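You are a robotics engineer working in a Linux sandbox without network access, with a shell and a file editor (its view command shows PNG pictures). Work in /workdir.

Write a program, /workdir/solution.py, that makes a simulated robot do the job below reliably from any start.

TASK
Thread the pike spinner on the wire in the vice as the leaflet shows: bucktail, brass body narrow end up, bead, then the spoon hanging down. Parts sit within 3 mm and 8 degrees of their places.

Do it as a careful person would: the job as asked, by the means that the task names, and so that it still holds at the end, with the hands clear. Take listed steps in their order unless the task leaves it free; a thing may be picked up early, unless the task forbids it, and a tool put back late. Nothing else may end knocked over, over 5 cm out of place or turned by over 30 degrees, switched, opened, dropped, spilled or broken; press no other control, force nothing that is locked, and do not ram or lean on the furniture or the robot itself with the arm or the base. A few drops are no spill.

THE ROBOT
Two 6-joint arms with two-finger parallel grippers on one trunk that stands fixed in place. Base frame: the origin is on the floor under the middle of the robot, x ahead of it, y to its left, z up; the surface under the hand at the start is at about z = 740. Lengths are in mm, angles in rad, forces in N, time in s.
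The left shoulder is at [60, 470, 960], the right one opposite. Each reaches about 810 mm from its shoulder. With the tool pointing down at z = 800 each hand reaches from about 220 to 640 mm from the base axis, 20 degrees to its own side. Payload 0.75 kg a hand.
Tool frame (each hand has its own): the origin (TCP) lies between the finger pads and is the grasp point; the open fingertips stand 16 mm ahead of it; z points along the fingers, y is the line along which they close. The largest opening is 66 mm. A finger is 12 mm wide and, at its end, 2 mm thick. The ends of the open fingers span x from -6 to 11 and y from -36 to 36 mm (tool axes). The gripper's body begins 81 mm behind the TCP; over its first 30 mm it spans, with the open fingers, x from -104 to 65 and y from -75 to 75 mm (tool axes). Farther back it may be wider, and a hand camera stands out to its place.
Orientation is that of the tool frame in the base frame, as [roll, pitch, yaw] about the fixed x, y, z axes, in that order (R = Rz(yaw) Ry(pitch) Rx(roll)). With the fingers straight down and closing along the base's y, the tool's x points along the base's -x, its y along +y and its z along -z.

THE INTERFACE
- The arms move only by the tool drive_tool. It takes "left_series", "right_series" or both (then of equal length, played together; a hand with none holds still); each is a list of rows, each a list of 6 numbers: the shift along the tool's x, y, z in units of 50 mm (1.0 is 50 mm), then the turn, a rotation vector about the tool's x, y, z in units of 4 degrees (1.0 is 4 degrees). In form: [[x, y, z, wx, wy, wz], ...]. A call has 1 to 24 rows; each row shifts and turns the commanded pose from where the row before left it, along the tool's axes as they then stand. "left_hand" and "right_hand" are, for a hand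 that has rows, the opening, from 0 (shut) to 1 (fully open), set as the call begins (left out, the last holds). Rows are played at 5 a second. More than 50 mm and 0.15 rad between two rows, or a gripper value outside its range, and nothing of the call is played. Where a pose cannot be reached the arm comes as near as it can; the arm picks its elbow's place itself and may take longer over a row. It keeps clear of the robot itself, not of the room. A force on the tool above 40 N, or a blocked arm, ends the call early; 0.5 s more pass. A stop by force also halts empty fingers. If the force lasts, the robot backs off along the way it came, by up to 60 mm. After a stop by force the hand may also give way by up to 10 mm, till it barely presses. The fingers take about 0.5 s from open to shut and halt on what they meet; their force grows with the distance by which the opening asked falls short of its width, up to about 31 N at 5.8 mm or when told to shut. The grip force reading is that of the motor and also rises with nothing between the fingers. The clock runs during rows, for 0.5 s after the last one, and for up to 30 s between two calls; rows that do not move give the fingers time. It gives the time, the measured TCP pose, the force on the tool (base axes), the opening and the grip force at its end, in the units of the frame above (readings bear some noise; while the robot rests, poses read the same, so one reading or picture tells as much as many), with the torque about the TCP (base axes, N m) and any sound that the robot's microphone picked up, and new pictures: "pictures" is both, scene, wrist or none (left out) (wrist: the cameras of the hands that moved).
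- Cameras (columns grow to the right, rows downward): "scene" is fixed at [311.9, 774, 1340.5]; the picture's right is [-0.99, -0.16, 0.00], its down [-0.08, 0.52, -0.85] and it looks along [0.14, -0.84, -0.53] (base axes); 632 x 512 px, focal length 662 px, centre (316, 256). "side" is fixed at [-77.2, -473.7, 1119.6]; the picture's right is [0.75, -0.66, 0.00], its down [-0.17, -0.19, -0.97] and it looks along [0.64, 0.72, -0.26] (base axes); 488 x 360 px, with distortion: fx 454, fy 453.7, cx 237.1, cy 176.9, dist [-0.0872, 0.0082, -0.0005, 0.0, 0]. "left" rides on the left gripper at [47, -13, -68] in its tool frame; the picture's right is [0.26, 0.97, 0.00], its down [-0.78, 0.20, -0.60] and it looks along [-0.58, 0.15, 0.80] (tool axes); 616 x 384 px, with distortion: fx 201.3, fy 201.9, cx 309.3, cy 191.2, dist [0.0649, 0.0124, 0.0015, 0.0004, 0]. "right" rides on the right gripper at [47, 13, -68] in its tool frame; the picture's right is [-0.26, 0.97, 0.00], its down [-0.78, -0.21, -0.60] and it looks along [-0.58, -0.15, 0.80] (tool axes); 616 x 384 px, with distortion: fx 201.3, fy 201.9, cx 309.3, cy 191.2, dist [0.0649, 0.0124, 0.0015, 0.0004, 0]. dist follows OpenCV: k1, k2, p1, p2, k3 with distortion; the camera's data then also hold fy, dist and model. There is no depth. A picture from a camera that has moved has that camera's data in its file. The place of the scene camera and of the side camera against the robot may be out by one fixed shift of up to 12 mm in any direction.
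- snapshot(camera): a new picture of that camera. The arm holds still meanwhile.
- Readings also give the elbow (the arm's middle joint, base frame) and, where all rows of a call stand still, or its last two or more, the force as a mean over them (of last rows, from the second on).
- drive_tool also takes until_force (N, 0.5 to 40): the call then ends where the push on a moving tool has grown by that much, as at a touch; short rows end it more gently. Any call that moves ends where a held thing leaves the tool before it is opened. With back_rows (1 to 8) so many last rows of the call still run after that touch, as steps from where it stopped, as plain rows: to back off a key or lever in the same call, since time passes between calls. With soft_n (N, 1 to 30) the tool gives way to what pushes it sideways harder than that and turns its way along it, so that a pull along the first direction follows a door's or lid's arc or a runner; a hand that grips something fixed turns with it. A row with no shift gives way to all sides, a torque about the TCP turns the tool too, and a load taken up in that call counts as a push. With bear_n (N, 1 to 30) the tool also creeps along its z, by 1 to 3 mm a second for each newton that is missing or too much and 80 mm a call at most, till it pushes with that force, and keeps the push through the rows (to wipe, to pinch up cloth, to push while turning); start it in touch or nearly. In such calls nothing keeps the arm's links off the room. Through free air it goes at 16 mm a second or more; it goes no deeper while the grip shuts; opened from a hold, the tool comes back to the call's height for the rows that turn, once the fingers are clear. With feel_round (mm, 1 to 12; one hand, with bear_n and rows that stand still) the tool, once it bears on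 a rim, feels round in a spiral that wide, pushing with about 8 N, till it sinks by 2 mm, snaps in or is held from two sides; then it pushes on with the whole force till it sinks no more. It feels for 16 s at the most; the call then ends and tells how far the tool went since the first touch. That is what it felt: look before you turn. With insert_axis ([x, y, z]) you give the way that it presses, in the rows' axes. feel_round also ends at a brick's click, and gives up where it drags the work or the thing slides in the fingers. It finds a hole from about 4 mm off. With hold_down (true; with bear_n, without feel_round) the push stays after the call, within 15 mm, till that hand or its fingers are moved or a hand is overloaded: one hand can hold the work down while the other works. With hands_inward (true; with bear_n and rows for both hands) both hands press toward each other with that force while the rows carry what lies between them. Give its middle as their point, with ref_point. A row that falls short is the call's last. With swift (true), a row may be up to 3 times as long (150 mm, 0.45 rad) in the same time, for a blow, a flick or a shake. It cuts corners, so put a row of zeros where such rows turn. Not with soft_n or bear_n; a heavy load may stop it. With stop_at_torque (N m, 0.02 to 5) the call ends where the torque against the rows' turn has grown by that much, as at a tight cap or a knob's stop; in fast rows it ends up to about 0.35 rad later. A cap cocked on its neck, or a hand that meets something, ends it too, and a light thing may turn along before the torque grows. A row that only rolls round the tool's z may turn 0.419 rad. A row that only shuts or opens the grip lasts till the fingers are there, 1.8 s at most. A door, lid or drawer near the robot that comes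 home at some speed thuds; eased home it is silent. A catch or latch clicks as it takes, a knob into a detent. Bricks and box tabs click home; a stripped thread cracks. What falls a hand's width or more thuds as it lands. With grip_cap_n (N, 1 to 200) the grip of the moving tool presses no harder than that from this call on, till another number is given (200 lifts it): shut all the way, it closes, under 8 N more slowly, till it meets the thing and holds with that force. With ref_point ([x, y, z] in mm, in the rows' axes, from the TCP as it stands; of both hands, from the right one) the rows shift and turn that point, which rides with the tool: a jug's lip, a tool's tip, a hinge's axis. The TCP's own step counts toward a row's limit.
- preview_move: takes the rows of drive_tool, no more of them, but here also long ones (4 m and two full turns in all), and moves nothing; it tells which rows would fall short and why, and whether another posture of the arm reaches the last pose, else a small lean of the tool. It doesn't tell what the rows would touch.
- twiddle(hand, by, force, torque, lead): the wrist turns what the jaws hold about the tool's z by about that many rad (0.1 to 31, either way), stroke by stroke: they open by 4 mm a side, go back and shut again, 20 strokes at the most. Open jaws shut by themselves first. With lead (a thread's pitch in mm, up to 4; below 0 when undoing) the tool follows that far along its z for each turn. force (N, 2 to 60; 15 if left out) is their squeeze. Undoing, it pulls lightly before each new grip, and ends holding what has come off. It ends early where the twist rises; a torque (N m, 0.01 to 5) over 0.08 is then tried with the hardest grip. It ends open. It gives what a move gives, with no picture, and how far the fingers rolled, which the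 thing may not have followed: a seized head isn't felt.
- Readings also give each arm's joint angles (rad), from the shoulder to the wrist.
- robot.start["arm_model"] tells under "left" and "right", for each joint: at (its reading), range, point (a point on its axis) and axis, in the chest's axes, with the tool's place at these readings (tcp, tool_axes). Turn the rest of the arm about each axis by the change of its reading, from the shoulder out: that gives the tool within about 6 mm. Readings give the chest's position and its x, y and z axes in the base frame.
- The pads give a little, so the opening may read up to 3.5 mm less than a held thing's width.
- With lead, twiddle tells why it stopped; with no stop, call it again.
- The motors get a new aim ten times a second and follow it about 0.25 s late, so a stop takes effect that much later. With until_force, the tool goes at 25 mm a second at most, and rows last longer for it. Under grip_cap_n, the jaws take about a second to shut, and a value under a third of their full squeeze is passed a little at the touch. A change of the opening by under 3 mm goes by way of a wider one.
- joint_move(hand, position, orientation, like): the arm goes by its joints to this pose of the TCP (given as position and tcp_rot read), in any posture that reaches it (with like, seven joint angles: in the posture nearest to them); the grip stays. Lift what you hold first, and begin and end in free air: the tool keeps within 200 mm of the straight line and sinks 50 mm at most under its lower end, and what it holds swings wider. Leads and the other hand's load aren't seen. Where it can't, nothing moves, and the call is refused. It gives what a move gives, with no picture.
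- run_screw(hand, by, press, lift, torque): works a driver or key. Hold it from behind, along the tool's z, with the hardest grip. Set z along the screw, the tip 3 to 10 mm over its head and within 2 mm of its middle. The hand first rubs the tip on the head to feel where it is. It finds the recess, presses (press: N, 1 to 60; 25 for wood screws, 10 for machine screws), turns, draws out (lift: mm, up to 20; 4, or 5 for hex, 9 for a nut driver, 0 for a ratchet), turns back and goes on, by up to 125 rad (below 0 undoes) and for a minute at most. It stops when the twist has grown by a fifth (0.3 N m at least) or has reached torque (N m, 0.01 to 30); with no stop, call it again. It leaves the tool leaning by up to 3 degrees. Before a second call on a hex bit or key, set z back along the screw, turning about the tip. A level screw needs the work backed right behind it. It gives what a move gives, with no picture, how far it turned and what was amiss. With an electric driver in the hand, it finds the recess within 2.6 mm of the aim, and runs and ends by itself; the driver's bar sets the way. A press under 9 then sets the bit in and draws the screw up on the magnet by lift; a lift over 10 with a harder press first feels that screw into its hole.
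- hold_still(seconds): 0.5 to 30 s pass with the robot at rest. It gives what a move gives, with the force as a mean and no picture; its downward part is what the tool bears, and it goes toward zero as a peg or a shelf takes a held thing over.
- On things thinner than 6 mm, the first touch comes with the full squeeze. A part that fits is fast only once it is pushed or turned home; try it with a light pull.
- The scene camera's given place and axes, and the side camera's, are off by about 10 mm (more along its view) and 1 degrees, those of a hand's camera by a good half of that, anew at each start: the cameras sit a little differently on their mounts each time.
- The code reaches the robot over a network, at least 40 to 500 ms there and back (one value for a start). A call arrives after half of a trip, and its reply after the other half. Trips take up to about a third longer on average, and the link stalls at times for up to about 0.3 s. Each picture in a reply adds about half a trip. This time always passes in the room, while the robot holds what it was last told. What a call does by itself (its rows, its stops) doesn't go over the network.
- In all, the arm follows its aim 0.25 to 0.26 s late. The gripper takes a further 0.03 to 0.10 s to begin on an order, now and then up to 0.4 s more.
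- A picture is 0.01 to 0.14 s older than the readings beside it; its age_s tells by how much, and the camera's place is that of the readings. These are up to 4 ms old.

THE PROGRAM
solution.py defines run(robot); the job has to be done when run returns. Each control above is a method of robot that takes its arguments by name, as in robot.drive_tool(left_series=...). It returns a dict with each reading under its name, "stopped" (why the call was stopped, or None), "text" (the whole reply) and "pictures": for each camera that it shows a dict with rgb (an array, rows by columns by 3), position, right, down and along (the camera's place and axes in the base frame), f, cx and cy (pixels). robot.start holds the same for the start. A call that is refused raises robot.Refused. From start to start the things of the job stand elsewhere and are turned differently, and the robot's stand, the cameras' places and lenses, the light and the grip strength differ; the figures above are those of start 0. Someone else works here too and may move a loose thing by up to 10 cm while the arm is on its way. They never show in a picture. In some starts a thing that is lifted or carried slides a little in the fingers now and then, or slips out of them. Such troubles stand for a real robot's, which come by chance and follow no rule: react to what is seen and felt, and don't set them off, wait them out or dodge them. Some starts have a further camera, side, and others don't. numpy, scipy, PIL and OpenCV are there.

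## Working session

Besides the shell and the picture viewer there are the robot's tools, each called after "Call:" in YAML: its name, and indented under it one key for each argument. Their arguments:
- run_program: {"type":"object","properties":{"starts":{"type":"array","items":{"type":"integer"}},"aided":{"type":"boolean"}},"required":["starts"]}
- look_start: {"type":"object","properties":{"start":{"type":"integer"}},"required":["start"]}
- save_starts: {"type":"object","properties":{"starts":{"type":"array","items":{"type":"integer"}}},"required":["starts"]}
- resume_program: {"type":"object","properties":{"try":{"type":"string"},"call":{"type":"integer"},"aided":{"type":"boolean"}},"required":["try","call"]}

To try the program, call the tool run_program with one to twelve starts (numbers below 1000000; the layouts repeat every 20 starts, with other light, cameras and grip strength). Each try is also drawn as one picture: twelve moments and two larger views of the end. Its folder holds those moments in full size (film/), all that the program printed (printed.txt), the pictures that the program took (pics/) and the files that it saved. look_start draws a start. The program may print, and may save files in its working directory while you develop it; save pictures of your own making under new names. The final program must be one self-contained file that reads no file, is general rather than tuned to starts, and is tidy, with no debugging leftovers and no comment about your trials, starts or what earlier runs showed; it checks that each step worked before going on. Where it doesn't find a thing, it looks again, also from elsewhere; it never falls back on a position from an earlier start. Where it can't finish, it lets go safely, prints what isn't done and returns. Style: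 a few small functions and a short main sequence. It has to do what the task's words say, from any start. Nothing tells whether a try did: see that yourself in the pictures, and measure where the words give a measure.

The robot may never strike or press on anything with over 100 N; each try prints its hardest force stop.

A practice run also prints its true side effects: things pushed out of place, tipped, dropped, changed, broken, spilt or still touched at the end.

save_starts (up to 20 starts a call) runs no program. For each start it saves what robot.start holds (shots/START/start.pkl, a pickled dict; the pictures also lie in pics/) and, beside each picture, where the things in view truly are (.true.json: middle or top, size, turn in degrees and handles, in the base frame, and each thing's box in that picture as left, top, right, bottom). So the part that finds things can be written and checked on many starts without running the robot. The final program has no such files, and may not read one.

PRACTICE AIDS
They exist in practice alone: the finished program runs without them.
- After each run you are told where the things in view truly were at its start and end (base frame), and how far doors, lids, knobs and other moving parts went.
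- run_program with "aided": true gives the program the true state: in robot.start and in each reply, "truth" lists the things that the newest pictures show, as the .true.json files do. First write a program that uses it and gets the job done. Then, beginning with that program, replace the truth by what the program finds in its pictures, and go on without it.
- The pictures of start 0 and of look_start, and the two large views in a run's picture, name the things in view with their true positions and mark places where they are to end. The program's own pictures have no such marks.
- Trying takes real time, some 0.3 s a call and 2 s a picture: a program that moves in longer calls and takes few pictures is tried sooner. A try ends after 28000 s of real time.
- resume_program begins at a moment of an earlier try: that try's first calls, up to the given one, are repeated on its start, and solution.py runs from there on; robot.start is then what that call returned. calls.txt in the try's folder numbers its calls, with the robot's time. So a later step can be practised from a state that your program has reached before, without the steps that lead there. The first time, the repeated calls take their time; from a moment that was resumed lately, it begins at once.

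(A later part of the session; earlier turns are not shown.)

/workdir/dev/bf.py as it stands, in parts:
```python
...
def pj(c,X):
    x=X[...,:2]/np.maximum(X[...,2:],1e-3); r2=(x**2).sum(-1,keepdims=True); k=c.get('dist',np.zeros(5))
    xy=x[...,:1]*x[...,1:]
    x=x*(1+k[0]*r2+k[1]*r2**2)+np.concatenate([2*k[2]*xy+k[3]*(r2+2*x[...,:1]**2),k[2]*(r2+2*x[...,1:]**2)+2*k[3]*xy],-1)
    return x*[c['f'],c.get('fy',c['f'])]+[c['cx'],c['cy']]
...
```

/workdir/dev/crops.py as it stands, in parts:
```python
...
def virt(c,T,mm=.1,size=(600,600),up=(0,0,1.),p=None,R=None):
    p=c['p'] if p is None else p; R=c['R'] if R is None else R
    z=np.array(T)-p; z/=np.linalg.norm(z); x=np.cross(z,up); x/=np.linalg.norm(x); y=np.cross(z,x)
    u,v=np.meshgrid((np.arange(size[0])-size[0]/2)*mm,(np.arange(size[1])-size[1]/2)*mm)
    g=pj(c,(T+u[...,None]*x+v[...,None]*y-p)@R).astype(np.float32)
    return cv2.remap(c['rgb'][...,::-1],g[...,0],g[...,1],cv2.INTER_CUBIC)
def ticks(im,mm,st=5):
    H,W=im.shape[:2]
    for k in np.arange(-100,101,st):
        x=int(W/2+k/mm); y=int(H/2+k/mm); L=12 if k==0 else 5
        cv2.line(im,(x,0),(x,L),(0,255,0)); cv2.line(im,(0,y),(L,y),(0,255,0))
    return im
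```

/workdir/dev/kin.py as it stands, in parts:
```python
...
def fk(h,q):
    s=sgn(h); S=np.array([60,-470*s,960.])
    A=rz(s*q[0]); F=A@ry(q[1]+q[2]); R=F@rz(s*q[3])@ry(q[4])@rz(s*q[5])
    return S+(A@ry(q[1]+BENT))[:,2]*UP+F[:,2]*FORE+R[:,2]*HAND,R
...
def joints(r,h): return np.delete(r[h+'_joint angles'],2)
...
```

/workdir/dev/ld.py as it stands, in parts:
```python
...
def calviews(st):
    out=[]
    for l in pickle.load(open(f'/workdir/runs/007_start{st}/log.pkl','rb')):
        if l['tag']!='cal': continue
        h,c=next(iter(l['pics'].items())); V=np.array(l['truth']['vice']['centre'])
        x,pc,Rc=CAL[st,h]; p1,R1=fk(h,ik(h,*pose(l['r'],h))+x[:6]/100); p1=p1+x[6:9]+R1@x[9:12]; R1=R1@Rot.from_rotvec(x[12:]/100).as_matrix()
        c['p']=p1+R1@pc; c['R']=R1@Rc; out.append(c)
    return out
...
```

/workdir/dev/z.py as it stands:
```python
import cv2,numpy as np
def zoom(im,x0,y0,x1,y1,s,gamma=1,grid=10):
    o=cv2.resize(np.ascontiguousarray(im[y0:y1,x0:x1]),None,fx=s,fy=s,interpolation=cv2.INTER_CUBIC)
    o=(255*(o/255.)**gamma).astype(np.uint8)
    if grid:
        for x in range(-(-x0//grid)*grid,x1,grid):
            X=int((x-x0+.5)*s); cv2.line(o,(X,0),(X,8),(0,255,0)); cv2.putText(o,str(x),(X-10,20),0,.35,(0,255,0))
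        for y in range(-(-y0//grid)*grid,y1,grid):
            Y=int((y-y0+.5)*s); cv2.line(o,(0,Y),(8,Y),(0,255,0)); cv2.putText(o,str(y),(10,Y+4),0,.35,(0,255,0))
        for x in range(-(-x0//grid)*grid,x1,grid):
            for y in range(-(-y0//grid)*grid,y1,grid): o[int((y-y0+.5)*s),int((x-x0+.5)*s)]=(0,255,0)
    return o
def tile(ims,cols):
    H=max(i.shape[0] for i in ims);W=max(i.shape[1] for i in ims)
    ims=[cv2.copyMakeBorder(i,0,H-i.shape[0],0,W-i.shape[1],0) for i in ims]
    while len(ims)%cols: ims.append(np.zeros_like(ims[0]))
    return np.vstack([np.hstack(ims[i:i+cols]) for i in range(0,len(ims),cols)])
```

```bash
cd /workdir; cat dev/bf.py; echo ------; cat dev/ff.py; echo -----; cat dev/cal4.py; echo ----; cat dev/ex.py
```

```text
import sys; sys.path.insert(0,'/workdir/dev')
from kin import *; from cam import *
import pickle
from scipy.optimize import least_squares
from scipy.ndimage import gaussian_filter1d, map_coordinates
def pj(c,X):
    x=X[...,:2]/np.maximum(X[...,2:],1e-3); r2=(x**2).sum(-1,keepdims=True); k=c.get('dist',np.zeros(5))
    xy=x[...,:1]*x[...,1:]
    x=x*(1+k[0]*r2+k[1]*r2**2)+np.concatenate([2*k[2]*xy+k[3]*(r2+2*x[...,:1]**2),k[2]*(r2+2*x[...,1:]**2)+2*k[3]*xy],-1)
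    return x*[c['f'],c.get('fy',c['f'])]+[c['cx'],c['cy']]
def boardpts(V):
    C=np.array([[-110,-210],[110,-210],[110,210],[-110,210.]]);P=[];T=[]
    for i in range(4):
        a,b=C[i],C[(i+1)%4];L=np.linalg.norm(b-a)
        for s in np.arange(5,L,5): P.append(np.r_[a+(b-a)*s/L+V[:2],750]);T.append(np.r_[(b-a)/L,0])
    return np.array(P),np.array(T)
def measure(c,p,R,P,T,reach):
    f=cv2.GaussianBlur(c['rgb'].astype(np.float32),(0,0),.7); W=(f[...,0]-f[...,2])/(f[...,0]+f[...,2]+10); G=f.max(2)
    X=(P-p)@R; u=pj(c,X); t=pj(c,(P+T-p)@R)-u; t/=np.linalg.norm(t,axis=1)[:,None]+1e-9; n=np.c_[-t[:,1],t[:,0]]
    s=np.arange(-reach-3,reach+3.1,.5); g=u[:,None]+s[None,:,None]*n[:,None]
    w=map_coordinates(W,[g[...,1],g[...,0]],order=1,cval=np.nan); b=map_coordinates(G,[g[...,1],g[...,0]],order=1)
    d=gaussian_filter1d(w,1.5,axis=1,order=1)*2
    from scipy.ndimage import minimum_filter1d
    d[~(minimum_filter1d(b,13,axis=1)>35)]=0; d=np.nan_to_num(d); d[:,:5]=0; d[:,-5:]=0
    k=np.clip(d.argmax(1),1,len(s)-2); i=np.arange(len(u)); a,m,z=d[i,k-1],d[i,k],d[i,k+1]
    off=s[k]+.5*np.clip(.5*(a-z)/(a-2*m+z-1e-9),-1,1)
    ok=(m>.03)&(X[:,2]>20)&(np.abs(X[:,0])<1.7*X[:,2])&(np.abs(X[:,1])<1.2*X[:,2])
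    return P[ok],(u+off[:,None]*n)[ok],n[ok]
def fit(c,V):
    P,T=boardpts(V); p0,R0=c['position'],camR(c); x=np.zeros(6)
    cam=lambda x:(p0+x[:3],Rot.from_rotvec(x[3:]).as_matrix()@R0)
    for reach in(35,20,10,5,3,3):
        Q,u,n=measure(c,*cam(x),P,T,reach)
        def res(x):
            p,R=cam(x); return np.r_[((pj(c,(Q-p)@R)-u)*n).sum(1),x[:3]/30,x[3:]/.15]
        s=least_squares(res,x,loss='cauchy',f_scale=reach/6,x_scale=[1,1,1,.01,.01,.01]); x=s.x
    ok=np.abs(s.fun[:-6])<1
    return x,(Q[ok],u[ok],n[ok]),np.std(s.fun[:-6][ok])
if __name__=='__main__':
  for run in sys.argv[1:]:
    log=pickle.load(open(f'runs/{run}/log.pkl','rb')); out=[]
    for l in log:
        if l['tag']!='cal': continue
        h,c=next(iter(l['pics'].items())); V=np.array(l['truth']['vice']['centre'])
        x,obs,rms=fit(c,V); p,R=pose(l['r'],h)
        out.append((h,{k:v for k,v in c.items() if k!='rgb'},ik(h,p,R),p,R,obs))
        if run==sys.argv[1]: print(h,len(obs[0]),round(rms,2),'dp tool',x[:3]@R,'dR tool',np.degrees(x[3:]@R),'q',ik(h,p,R))
    pickle.dump(out,open(f'runs/{run}/obs.pkl','wb'))
------
from bf import *
from z import *
def fingerpts(sh,w):
    xa,xb,sb,ox,oy,iy=sh;t0=0.6
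    P=[];T=[]
    for s in(-1,1):
        A=np.array([xa,s*w/2,16]);B=np.array([xb,s*w/2,16]);A2=A+[0,s*t0,0]
        C=B+[sb*-40,s*iy*40,-40];O=A2+[ox*30,s*oy*30,-30]
        for a,b,n,lo,hi in((O,A2,16,0.2,.93),(A,B,4,.25,.75),(B,C,16,.07,.9)):
            for k in np.linspace(lo,hi,n): P.append(a+(b-a)*k);T.append((b-a)/np.linalg.norm(b-a)*s)
    return np.array(P),np.array(T)
def meas(c,p,R,P,T,reach):
    G=np.log(cv2.GaussianBlur(c['rgb'].astype(np.float32),(0,0),.6).max(2)+60)
    u=pj(c,(P-p)@R); t=pj(c,(P+T-p)@R)-u; t/=np.linalg.norm(t,axis=1)[:,None]; n=np.c_[-t[:,1],t[:,0]]
    s=np.arange(-reach-3,reach+3.1,.5); g=u[:,None]+s[None,:,None]*n[:,None]
    w=map_coordinates(G,[g[...,1],g[...,0]],order=1,mode='nearest'); 
    d=gaussian_filter1d(np.exp(w),1.5,axis=1,order=1)*2
    dark=np.exp(w)-60; dark=np.roll(dark,6,1)<45
    d=d*dark; d[:,:6]=0; d[:,-5:]=0
    k=np.clip(d.argmax(1),1,len(s)-2); i=np.arange(len(u)); a,m,z=d[i,k-1],d[i,k],d[i,k+1]
    off=s[k]+.5*np.clip(.5*(a-z)/(a-2*m+z-1e-9),-1,1)
    return m>8,u+off[:,None]*n,n
NOM={h:(np.array([47.5,12.8*s,-68.2]),np.array([[-.256*s,.9666,0],[-.777,-.2055*s,-.5955],[-.576,-.1525*s,.803]]).T) for h,s in(('left',-1),('right',1))}
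for h in NOM: NOM[h]=(NOM[h][0],Rot.from_matrix(NOM[h][1]).as_matrix())
if __name__=='__main__':
    D={}
    for s in [0,2,3,4,5,6,7,8,9,10,11,12,13,14,15,17,18,19]:
        d=pickle.load(open(f'shots/{s}/start.pkl','rb'))
        for h in NOM: D[s,h]=[(d['pictures'][h],66.)]
    for s in(4,0,9):
        for l in pickle.load(open(f'runs/007_start{s}/log.pkl','rb')):
            if l['tag'] in('grip0.66','grip1','grip0.33'):
                h=next(iter(l['pics'])); D[s,h].append((l['pics'][h],l['r'][h+'_grip_width']))
    keys=list(D); x=np.r_[7.7,-2.3,.17,.25,.29,0.06,np.zeros(6*len(keys))]
    def cam(x,i): v=x[6+6*i:12+6*i]; p,R=NOM[keys[i][1]]; return p+v[:3],Rot.from_rotvec(v[3:]/100).as_matrix()@R
    import scipy.sparse as sp
    for reach in(30,15,6,3,2):
        M=[(i,c,w,meas(c,*cam(x,i),*fingerpts(x[:6],w),reach)) for i,k in enumerate(keys) for c,w in D[k]]
        def res(x):
            o=[]
            for i,c,w,(ok,u,n) in M:
                p,R=cam(x,i); o.append(((pj(c,(fingerpts(x[:6],w)[0]-p)@R)-u)*n).sum(1)*ok)
            return np.r_[np.concatenate(o),(x[6:].reshape(-1,6)/[4,4,4,.7,.7,.7]).ravel()*.3]
        S=sp.lil_matrix((72*len(M)+6*len(keys),len(x)))
        for j,m in enumerate(M): S[72*j:72*j+72,:6]=1; S[72*j:72*j+72,6+6*m[0]:12+6*m[0]]=1
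        for j in range(6*len(keys)): S[72*len(M)+j,6+j]=1
        s=least_squares(res,x,loss='soft_l1',f_scale=reach/6,jac_sparsity=S,max_nfev=15); x=s.x
        print(reach,x[:6].round(3).tolist(),np.median(np.abs(s.fun[:72*len(M)])))
    V=x[6:].reshape(-1,6); print(V.mean(0),V.std(0),V.min(0),V.max(0))
    for i,k in enumerate(keys):
        if k[0] in(4,0,9): print(k,V[i])
    ims=[]
    for i,c,w,_ in M[::5][:12]:
        im=zoom(c['rgb'][...,::-1],180,110,440,260,1.8,.6,0); p,R=cam(x,i)
        for u in pj(c,(fingerpts(x[:6],w)[0]-p)@R): cv2.circle(im,(int((u[0]-179.5)*1.8),int((u[1]-109.5)*1.8)),1,(0,255,0),-1)
        ims.append(im)
    cv2.imwrite('v/a.png',tile(ims,3))
    pickle.dump((keys,x),open('dev/ff.pkl','wb'))
-----
from ff import *
keys,xf=pickle.load(open('dev/ff.pkl','rb')); out={}
for st in(4,0,9):
  obs=pickle.load(open(f'runs/007_start{st}/obs.pkl','rb'))
  for h in NOM:
    v=xf[6+6*keys.index((st,h)):][:6]; pc=NOM[h][0]+v[:3]; Rc=Rot.from_rotvec(v[3:]/100).as_matrix()@NOM[h][1]
    O=[o for o in obs if o[0]==h]
    def res(x):
        r=[]
        for _,c,q,p,R,(Q,u,n) in O:
            p1,R1=fk(h,q+x[:6]/100); p1=p1+x[6:9]+R1@x[9:12]; R1=R1@Rot.from_rotvec(x[12:]/100).as_matrix()
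            r.append(((pj(c,(Q-p1-R1@pc)@R1@Rc)-u)*n).sum(1))
        return np.r_[np.concatenate(r),x/np.r_[[5]*6,[10]*3,[1]*3,[.5]*3]]
    s=least_squares(res,np.zeros(15),loss='soft_l1',f_scale=.5); print(st,h,np.std(s.fun[:-15]).round(2),s.x)
    out[st,h]=(s.x,pc,Rc)
pickle.dump(out,open('dev/cal.pkl','wb'))
----
from kin import *
import pickle
CAMP={'left':np.array([47.5,-12.7,-68.2]),'right':np.array([47.5,12.7,-68.2])}
def shoulder(h): return np.array([60,-470*sgn(h),960.])
def azto(h,p): d=np.array(p)-shoulder(h); return np.degrees(np.arctan2(d[1],d[0]))
class X:
    def __init__(s,robot):
        s.robot=robot; s.r=robot.start; s.log=[]; s.truth={}
        s.note(s.r,'start')
        s.c={h:joints(s.r,h) for h in('left','right')}
    def note(s,r,tag=''):
        if 'time' in r: s.r=r
        for t in r.get('truth') or []: s.truth[t['name'].split()[-1]]=t
        if r.get('pictures'): s.log.append(dict(tag=tag,r={k:v for k,v in s.r.items() if k not in('pictures','arm_model')},pics=r['pictures'],truth=dict(s.truth)))
        if r.get('stopped'): print('STOP',tag,r['stopped'])
        return r
    def jm(s,h,p,R):
        q=ik(h,p,R)
        if q is None: print('unreachable',h,p); return
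        s.c[h]=q
        return s.note(s.robot.joint_move(hand=h,position=[float(v) for v in p],orientation=list(Rot.from_matrix(R).as_euler('xyz')),like=list(np.insert(q,2,0))))
    def goq(s,h,q,step=25,tag='',**k):
        a,b=fk(h,s.c[h]),fk(h,q)
        n=int(max(1,np.ceil(np.linalg.norm(a[0]-b[0])/step),np.ceil(np.abs(q-s.c[h]).sum()/.12)))
        P=[fk(h,s.c[h]+(q-s.c[h])*i/n) for i in range(n+1)]
        rows=[row(P[i],P[i+1]) for i in range(n)]
        s.c[h]=q
        while len(rows)>24: s.robot.drive_tool(**{h+'_series':rows[:24]}); rows=rows[24:]
        return s.note(s.robot.drive_tool(**{h+'_series':rows},**k),tag)
    def go(s,h,p,R,n=2,**k):
        q=ik(h,p,R,s.c[h])
        if q is None: print('unreachable',h,p); return
        s.goq(h,q-[0,.018,.008,0,.003,0],**k)
        for i in range(n-1):
            s.goq(h,s.c[h]+(q-joints(s.r,h))*1.0)
        return s.r
    def grip(s,h,v,**k): return s.note(s.robot.drive_tool(**{h+'_series':[[0]*6]*3,h+'_hand':v},**k),'grip')
    def snap(s,c,tag=''): return s.note(s.robot.snapshot(camera=c),tag)
    def save(s): pickle.dump(s.log,open('log.pkl','wb'))
class Y(X):
    def __init__(s,robot,st):
        X.__init__(s,robot); c=pickle.load(open('/workdir/dev/cal.pkl','rb')); s.cal={h:c[st,h] for h in s.c}
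    def tool(s,h):
        x=s.cal[h][0]; p1,R1=fk(h,ik(h,*pose(s.r,h),joints(s.r,h))+x[:6]/100); return p1+x[6:9]+R1@x[9:12],R1@Rot.from_rotvec(x[12:]/100).as_matrix()
    def inv(s,h,p,R):
        x=s.cal[h][0]; R1=R@Rot.from_rotvec(-x[12:]/100).as_matrix(); q=ik(h,np.array(p)-x[6:9]-R1@x[9:12],R1,s.c[h])
        return None if q is None else q-x[:6]/100
    def to(s,h,p,R,n=3,jm=False,**k):
        q=s.inv(h,p,R)
        if q is None: print('unreachable',h,p); return False
        if jm: s.jm(h,*fk(h,q-[0,.015,.007,0,.003,0]))
        else: s.goq(h,q+s.c[h]-joints(s.r,h),**k)
        for i in range(n-1): s.goq(h,s.c[h]+(q-ik(h,*pose(s.r,h),q)))
        e=s.tool(h)[0]-p
        if np.abs(e).max()>3: print('err',h,e,q)
        return True
    def snap(s,c,tag=''):
        r=X.snap(s,c,tag)
        if c in s.cal:
            p,R=s.tool(c); d=r['pictures'][c]; d['p']=p+R@s.cal[c][1]; d['R']=R@s.cal[c][2]
        s.log[-1]['tools']={h:s.tool(h) for h in s.cal}
        return r
    def look(s,h,T,az,el,dist,off=28,tag='',**k):
        """camera at dist from T, seen off degrees above the optical axis"""
        R=toolR(az,90-el-35+off); d=np.array([np.cos(np.radians(az))*np.cos(np.radians(el)),np.sin(np.radians(az))*np.cos(np.radians(el)),-np.sin(np.radians(el))])
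        p=np.array(T)-d*dist-R@s.cal[h][1]
        if s.to(h,p,R,n=2,**k): s.snap(h,tag)
```

View /workdir/start0/pics/000_scene.png

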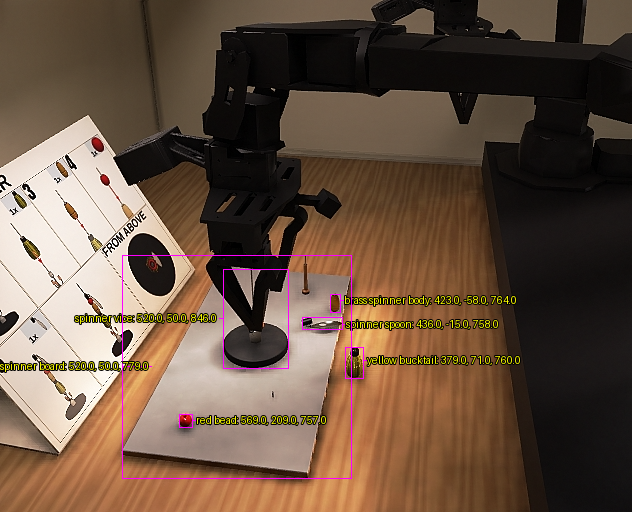

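```bash
cd /workdir; cat dev/z.py dev/m.py dev/cam.py dev/crops.py dev/ld.py; cat shots/4/pics/*scene*.true.json | head -120; ls shots/4/pics runs/008_start4 runs/008_start4/pics
```

```text
import cv2,numpy as np
def zoom(im,x0,y0,x1,y1,s,gamma=1,grid=10):
    o=cv2.resize(np.ascontiguousarray(im[y0:y1,x0:x1]),None,fx=s,fy=s,interpolation=cv2.INTER_CUBIC)
    o=(255*(o/255.)**gamma).astype(np.uint8)
    if grid:
        for x in range(-(-x0//grid)*grid,x1,grid):
            X=int((x-x0+.5)*s); cv2.line(o,(X,0),(X,8),(0,255,0)); cv2.putText(o,str(x),(X-10,20),0,.35,(0,255,0))
        for y in range(-(-y0//grid)*grid,y1,grid):
            Y=int((y-y0+.5)*s); cv2.line(o,(0,Y),(8,Y),(0,255,0)); cv2.putText(o,str(y),(10,Y+4),0,.35,(0,255,0))
        for x in range(-(-x0//grid)*grid,x1,grid):
            for y in range(-(-y0//grid)*grid,y1,grid): o[int((y-y0+.5)*s),int((x-x0+.5)*s)]=(0,255,0)
    return o
def tile(ims,cols):
    H=max(i.shape[0] for i in ims);W=max(i.shape[1] for i in ims)
    ims=[cv2.copyMakeBorder(i,0,H-i.shape[0],0,W-i.shape[1],0) for i in ims]
    while len(ims)%cols: ims.append(np.zeros_like(ims[0]))
    return np.vstack([np.hstack(ims[i:i+cols]) for i in range(0,len(ims),cols)])
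import sys,cv2,numpy as np
# montage: out cols scale files...
out,cols,sc=sys.argv[1],int(sys.argv[2]),float(sys.argv[3])
ims=[]
for f in sys.argv[4:]:
    im=cv2.imread(f); im=cv2.resize(im,None,fx=sc,fy=sc,interpolation=cv2.INTER_CUBIC if sc>1 else cv2.INTER_AREA)
    cv2.putText(im,f.split('/')[-1][:-4],(4,16),0,.55,(0,255,0),1); ims.append(im)
H=max(i.shape[0] for i in ims);W=max(i.shape[1] for i in ims)
ims=[cv2.copyMakeBorder(i,0,H-i.shape[0],0,W-i.shape[1],0) for i in ims]
while len(ims)%cols: ims.append(np.zeros_like(ims[0]))
cv2.imwrite(out,np.vstack([np.hstack(ims[i:i+cols]) for i in range(0,len(ims),cols)]))
import numpy as np, cv2
def camR(c): return np.array([c['right'],c['down'],c['along']]).T
def K(c): return np.array([[c['f'],0,c['cx']],[0,c.get('fy',c['f']),c['cy']],[0,0,1.]])
def proj(c,P):
    X=(np.atleast_2d(P)-c['position'])@camR(c)
    return cv2.projectPoints(X.astype(float),np.zeros(3),np.zeros(3),K(c),np.array(c.get('dist',np.zeros(5)),float))[0][:,0]
def ray(c,uv):
    x=cv2.undistortPoints(np.array(uv,float).reshape(-1,1,2),K(c),np.array(c.get('dist',np.zeros(5)),float))[:,0]
    d=np.c_[x,np.ones(len(x))]@camR(c).T
    return d/np.linalg.norm(d,axis=1)[:,None]
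from bf import *
from z import *
def virt(c,T,mm=.1,size=(600,600),up=(0,0,1.),p=None,R=None):
    p=c['p'] if p is None else p; R=c['R'] if R is None else R
    z=np.array(T)-p; z/=np.linalg.norm(z); x=np.cross(z,up); x/=np.linalg.norm(x); y=np.cross(z,x)
    u,v=np.meshgrid((np.arange(size[0])-size[0]/2)*mm,(np.arange(size[1])-size[1]/2)*mm)
    g=pj(c,(T+u[...,None]*x+v[...,None]*y-p)@R).astype(np.float32)
    return cv2.remap(c['rgb'][...,::-1],g[...,0],g[...,1],cv2.INTER_CUBIC)
def ticks(im,mm,st=5):
    H,W=im.shape[:2]
    for k in np.arange(-100,101,st):
        x=int(W/2+k/mm); y=int(H/2+k/mm); L=12 if k==0 else 5
        cv2.line(im,(x,0),(x,L),(0,255,0)); cv2.line(im,(0,y),(L,y),(0,255,0))
    return im
from crops import *
CAL=pickle.load(open('/workdir/dev/cal.pkl','rb'))
def calviews(st):
    out=[]
    for l in pickle.load(open(f'/workdir/runs/007_start{st}/log.pkl','rb')):
        if l['tag']!='cal': continue
        h,c=next(iter(l['pics'].items())); V=np.array(l['truth']['vice']['centre'])
        x,pc,Rc=CAL[st,h]; p1,R1=fk(h,ik(h,*pose(l['r'],h))+x[:6]/100); p1=p1+x[6:9]+R1@x[9:12]; R1=R1@Rot.from_rotvec(x[12:]/100).as_matrix()
        c['p']=p1+R1@pc; c['R']=R1@Rc; out.append(c)
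    return out
def plane(c,o,ex,ey,W,H,mm):
    u,v=np.meshgrid(np.arange(W)*mm,np.arange(H)*mm)
    X=(np.array(o)+u[...,None]*ex+v[...,None]*ey-c['p'])@c['R']
    g=pj(c,X).astype(np.float32); im=cv2.remap(c['rgb'][...,::-1],g[...,0],g[...,1],cv2.INTER_CUBIC).astype(np.float32)
    im[(im.max(2)<30)|(X[...,2]<10)|(np.abs(X[...,0])>1.6*X[...,2])]=np.nan
    return im
{"time_s": 0.0, "things": [{"name": "yellow bucktail", "centre": [532.0, 301.0, 760.0], "size": [22.0, 21.0, 40.0], "yaw": 135.0, "tilt": 0, "foot_top_z": [740.0, 780.0], "box": [374, 185, 387, 208]}, {"name": "brass spinner body", "centre": [621.0, 72.0, 764.0], "size": [15.0, 14.0, 28.0], "yaw": 40.0, "tilt": 0, "foot_top_z": [750.0, 778.0], "box": [441, 299, 452, 315]}, {"name": "red bead", "centre": [457.0, -153.0, 757.0], "size": [16.0, 15.0, 14.0], "yaw": 59.0, "tilt": 0, "foot_top_z": [750.0, 764.0], "box": [319, 449, 332, 463]}, {"name": "spinner spoon", "centre": [447.0, 88.0, 758.0], "size": [23.0, 26.0, 55.0], "yaw": -71.0, "tilt": 107, "foot_top_z": [737.0, 780.0], "box": [308, 283, 341, 308]}, {"name": "spinner vice", "centre": [520.0, 50.0, 846.0], "size": [90.0, 90.0, 192.0], "yaw": -90.0, "tilt": 0, "foot_top_z": [750.0, 942.0], "box": [344, 229, 408, 349]}, {"name": "spinner board", "centre": [520.0, 50.0, 779.0], "size": [420.0, 220.0, 78.0], "yaw": -90.0, "tilt": 0, "foot_top_z": [740.0, 818.0], "box": [286, 215, 470, 474]}, {"name": "pike spinner leaflet", "centre": [765.0, 32.0, 873.0], "size": [420.0, 193.0, 265.0], "yaw": -95.0, "tilt": 0, "foot_top_z": [740.0, 1005.0], "box": [475, 100, 632, 502]}]}runs/008_start4:
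calls.txt
film
film.png
log.pkl
pics
printed.txt
solution.py

runs/008_start4/pics:
000_left.json
000_left.png
000_right.json
000_right.png
000_scene.json
000_scene.png
000_side.json
000_side.png
011_left.json
011_left.png
015_left.json
015_left.png
019_left.json
019_left.png
023_left.json
023_left.png
026_left.json
026_left.png
030_left.json
030_left.png
034_left.json
034_left.png
038_left.json
038_left.png
042_left.json
042_left.png
046_left.json
046_left.png
051_left.json
051_left.png
068_left.json
068_left.png
077_left.json
077_left.png
086_left.json
086_left.png
095_left.json
095_left.png
109_left.json
109_left.png
118_left.json
118_left.png
125_left.json
125_left.png
141_right.json
141_right.png
145_right.json
145_right.png
148_right.json
148_right.png

shots/4/pics:
000_left.json
000_left.png
000_left.true.json
000_right.json
000_right.png
000_right.true.json
000_scene.json
000_scene.png
000_scene.true.json
000_side.json
000_side.png
000_side.true.json
```

```bash
cd /workdir; cat > dev/t1.py <<'E'
from crops import *
log=pickle.load(open('runs/008_start4/log.pkl','rb'))
ims=[]
for i,l in enumerate(log):
    print(i,l['tag'],list(l['pics']), {k:v['centre'] for k,v in l['truth'].items()} if i==1 else '')
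T=np.array([447,88,752.])
for l in log[1:12]:
    c=next(iter(l['pics'].values()))
    ims.append(ticks(virt(c,T,.2,(400,300)),.2))
    d=T-c['p']; print(np.linalg.norm(d).round(),np.degrees(np.arctan2(d[1],d[0])).round(),np.degrees(np.arcsin(-d[2]/np.linalg.norm(d))).round())
cv2.imwrite('v/a.png',tile(ims,4))
E
python3 dev/t1.py
```

```text
0 start ['scene', 'right', 'left', 'side'] 
1 spoon ['left'] {'bucktail': [532.0, 301.0, 760.0], 'body': [621.0, 72.0, 764.0], 'bead': [457.0, -153.0, 757.0], 'spoon': [447.0, 88.0, 758.0], 'vice': [521.0, 50.0, 846.0], 'board': [520.0, 50.0, 779.0], 'leaflet': [765.0, 32.0, 873.0]}
2 spoon ['left'] 
3 spoon ['left'] 
4 spoon ['left'] 
5 spoon ['left'] 
6 spoon ['left'] 
7 spoon ['left'] 
8 spoon ['left'] 
9 spoon ['left'] 
10 spoon ['left'] 
11 spoon ['left'] 
12 bucktail ['left'] 
13 bucktail ['left'] 
14 bucktail ['left'] 
15 bucktail ['left'] 
16 body ['left'] 
17 body ['left'] 
18 body ['left'] 
19 bead ['right'] 
20 bead ['right'] 
21 bead ['right'] 
107.0 -118.0 58.0
111.0 -92.0 56.0
111.0 -60.0 57.0
111.0 -29.0 56.0
111.0 1.0 57.0
110.0 30.0 57.0
104.0 10.0 28.0
104.0 -31.0 28.0
103.0 -70.0 28.0
104.0 -111.0 28.0
116.0 -66.0 76.0
```

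View /workdir/v/a.png

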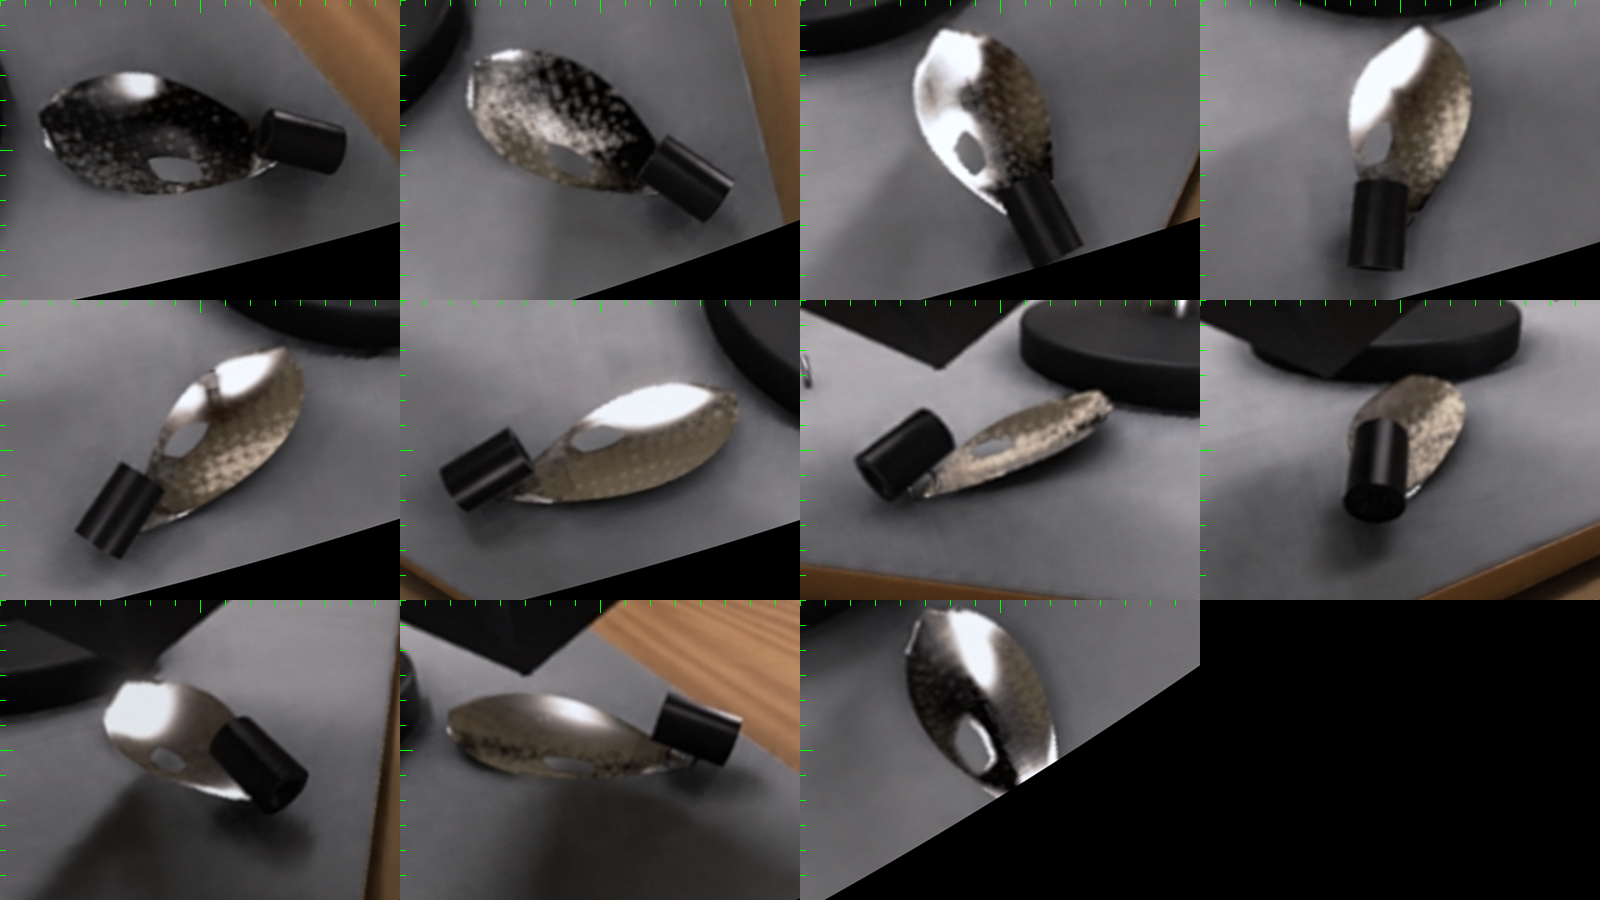

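```bash
cd /workdir; cat > dev/t1.py <<'E'
from crops import *
from ld import *
log=pickle.load(open('runs/008_start4/log.pkl','rb'))
ims=[]
for i,T in [(12,[532,301,760]),(19,[457,-153,757]),(20,[457,-153,757]),(21,[457,-153,757])]:
    c=next(iter(log[i]['pics'].values())); T=np.array(T,float)
    ims.append(ticks(virt(c,T,.2,(300,300)),.2))
for st in (4,0,9):
    L=pickle.load(open(f'runs/007_start{st}/log.pkl','rb')); tr=L[-1]['truth']
    V=calviews(st)
    for k in ('bucktail','body','bead','spoon'):
        T=np.array(tr[k]['centre'],float)
        def ok(c):
            u=pj(c,(T-c['p'])@c['R']); return 20<u[0]<596 and 15<u[1]<170
        c=min([c for c in V if ok(c)],key=lambda c:np.linalg.norm(c['p']-T))
        print(st,k,np.linalg.norm(c['p']-T).round())
        ims.append(ticks(virt(c,T,.3,(300,300)),.3))
cv2.imwrite('v/a.png',tile(ims,4))
E
python3 dev/t1.py
```

```text
4 bucktail 323.0
4 body 349.0
4 bead 325.0
4 spoon 281.0
0 bucktail 317.0
0 body 295.0
0 bead 331.0
0 spoon 309.0
9 bucktail 300.0
9 body 299.0
9 bead 345.0
9 spoon 286.0
```

View /workdir/v/a.png

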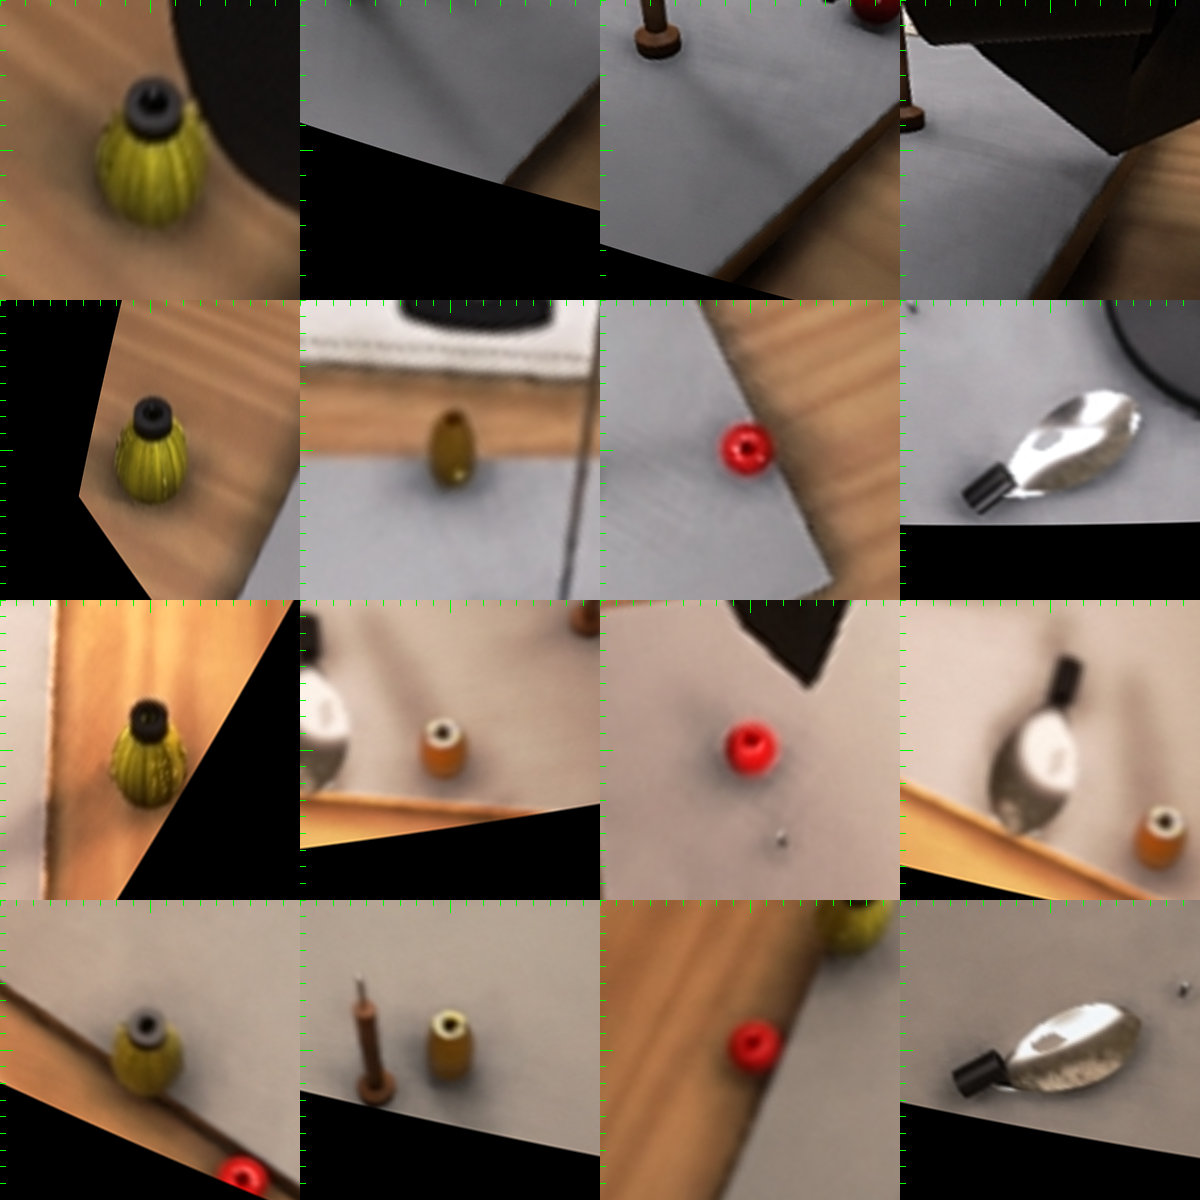

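```bash
cd /workdir; cat > dev/truth.py <<'E'
import json,glob,numpy as np
def truth(s):
    T={}
    for f in sorted(glob.glob(f'/workdir/shots/{s%20}/pics/*.true.json')):
        for t in json.load(open(f))['things']: T[t['name'].split()[-1]]=t
    return T
E
cat > dev/t1.py <<'E'
from kin import *; from truth import *; import pickle
for s in range(20):
    T=truth(s); V=np.array(T['vice']['centre'])*[1,1,0]
    d=pickle.load(open(f'shots/{s}/start.pkl','rb'))
    e=max(np.abs(fk(h,joints(d,h))[0]-d[h+'_position']).max() for h in('left','right'))
    print(s,V[:2].astype(int),' '.join('%s(%d,%d,%d|%d,%d)'%(k[:2],*(np.array(T[k]['centre'])-V),T[k]['yaw'],T[k]['tilt']) for k in('bucktail','body','bead','spoon','leaflet') if k in T),round(e,1),d.get('chest position',d.get('chest_position')), np.round(d['left_position']),np.round(d['right_position']))
print([k for k in d])
E
python3 dev/t1.py
```

```text
0 [520  50] bu(-141,21,760|-82,0) bo(-97,-108,764|108,0) be(49,159,757|145,0) sp(-84,-65,758|155,107) 0.7 [-0.0, -0.1, 960.0] [ 438.  307. 1017.] [ 277.  -82. 1070.]
1 [520 150] bu(36,-79,770|35,0) bo(-8,118,764|98,0) be(-25,-257,747|-162,0) sp(-56,-195,758|-137,107) le(260,11,873|-81,0) 0.6 [-0.1, 0.1, 960.1] [ 415.  294. 1004.] [ 281.  -66. 1059.]
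2 [520  50] bu(44,96,770|33,0) bo(32,-202,764|-128,0) be(-59,148,757|-77,0) sp(-82,-159,758|32,107) 0.6 [-0.0, 0.1, 959.9] [ 307.  177. 1066.] [ 262. -124. 1080.]
3 [520 -50] bu(-91,-51,770|26,0) bo(-90,-100,764|-8,0) be(91,205,757|-137,0) sp(-142,-8,744|147,63) 0.4 [0.1, 0.0, 960.0] [ 270.  106. 1058.] [ 314. -162. 1074.]
4 [520  50] bu(12,251,760|135,0) bo(101,22,764|40,0) be(-63,-203,757|59,0) sp(-73,38,758|-71,107) le(245,-18,873|-95,0) 1.0 [-0.0, -0.1, 960.0] [375. 183. 994.] [ 333. -116. 1037.]
5 [520 -50] bu(2,204,770|-144,0) bo(13,-235,747|23,93) be(23,-151,757|-83,0) sp(-153,13,744|27,62) le(251,-18,873|-95,0) 0.7 [0.1, -0.2, 960.1] [ 277.   86. 1066.] [ 428. -267. 1018.]
6 [520 150] bu(-98,89,770|-6,0) bo(-100,181,764|60,0) be(-137,-191,747|105,0) sp(70,63,758|137,107) 0.7 [0.1, -0.1, 959.9] [ 355.  366. 1070.] [350.   0. 958.]
7 [520 150] bu(-24,155,770|-56,0) bo(16,-180,764|12,0) be(-83,124,757|16,0) sp(-67,-263,744|-148,62) 0.5 [-0.0, 0.1, 959.9] [ 352.  226. 1046.] [344. -73. 960.]
8 [570 100] bu(-140,69,760|176,0) bo(-12,102,764|40,0) be(-138,-174,747|-84,0) sp(60,175,758|73,107) 0.8 [0.0, -0.3, 960.2] [ 375.  252. 1040.] [ 281.  -67. 1051.]
9 [520  50] bu(-106,-74,770|-162,0) bo(-22,-157,764|-136,0) be(-119,-119,747|80,0) sp(-49,141,758|-125,107) 0.5 [-0.2, -0.2, 960.0] [ 325.  140. 1049.] [ 277.  -82. 1073.]
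10 [520  50] bu(-97,-84,770|1,0) bo(148,109,747|-99,93) be(27,231,747|64,0) sp(-83,-41,758|152,107) 0.4 [-0.0, 0.0, 959.9] [ 345.  237. 1064.] [ 275.  -86. 1067.]
11 [520 150] bu(-145,-98,760|-35,0) bo(-95,72,764|113,0) be(-92,-74,757|-122,0) sp(-144,-185,744|110,62) le(254,9,873|-92,0) 0.3 [0.0, 0.0, 960.2] [ 392.  293. 1022.] [ 280.  -71. 1076.]
12 [520 -50] bu(-143,33,760|-71,0) bo(-34,155,764|155,0) be(-95,-41,757|-97,0) sp(-65,107,758|132,107) 0.8 [0.1, 0.0, 960.1] [323. 144. 991.] [ 333. -115. 1036.]
13 [570   0] bu(-56,-72,770|14,0) bo(-29,218,754|-138,0) be(-118,23,747|-11,0) sp(-82,-251,744|59,62) 0.5 [-0.1, -0.1, 959.9] [338. 100. 984.] [ 328. -131. 1031.]
14 [520  50] bu(-19,151,770|-64,0) bo(-145,28,754|-81,0) be(90,10,757|5,0) sp(-104,-22,750|-178,50) 0.6 [0.0, 0.1, 959.9] [ 312.  169. 1082.] [345. -67. 960.]
15 [520  50] bu(-43,96,771|-89,0) bo(-77,196,764|17,0) be(-104,-21,757|115,0) sp(29,83,758|-157,107) 0.6 [-0.1, -0.1, 959.9] [412. 365. 986.] [ 279.  -72. 1058.]
16 [570   0] bu(-65,261,750|-174,93) bo(5,116,764|-12,0) be(19,-218,747|-11,0) sp(-113,-145,751|-172,57) 0.6 [-0.1, 0.0, 960.0] [ 330.  713. 1068.] [ 332. -121. 1035.]
17 [620  50] bu(-54,176,770|-46,0) bo(-60,108,764|7,0) be(-120,-71,747|70,0) sp(-130,-202,748|-98,107) 1.0 [0.2, 0.1, 960.1] [399. 192. 981.] [404. -96. 959.]
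18 [520 -50] bu(138,-125,749|-74,102) bo(-7,-204,764|141,0) be(-22,233,748|-161,97) sp(24,-155,758|-170,107) 0.6 [0.1, -0.1, 960.2] [ 346.   65. 1004.] [ 450. -366. 1038.]
19 [520 150] bu(-106,3,770|146,0) bo(-69,-208,764|53,0) be(72,168,757|7,0) sp(-133,-175,744|-48,63) 0.8 [0.0, 0.1, 959.8] [ 346.  236. 1073.] [348. -44. 959.]
['stopped', 'text', 'time', 'left_position', 'left_tcp_rot', 'left_ft_force', 'left_wrist_torque', 'left_grip_width', 'left_gripper_force', 'left_joint angles', 'left_elbow', 'right_position', 'right_tcp_rot', 'right_ft_force', 'right_wrist_torque', 'right_grip_width', 'right_gripper_force', 'right_joint angles', 'right_elbow', 'chest position', 'chest axes', 'pictures', 'arm_model']
```

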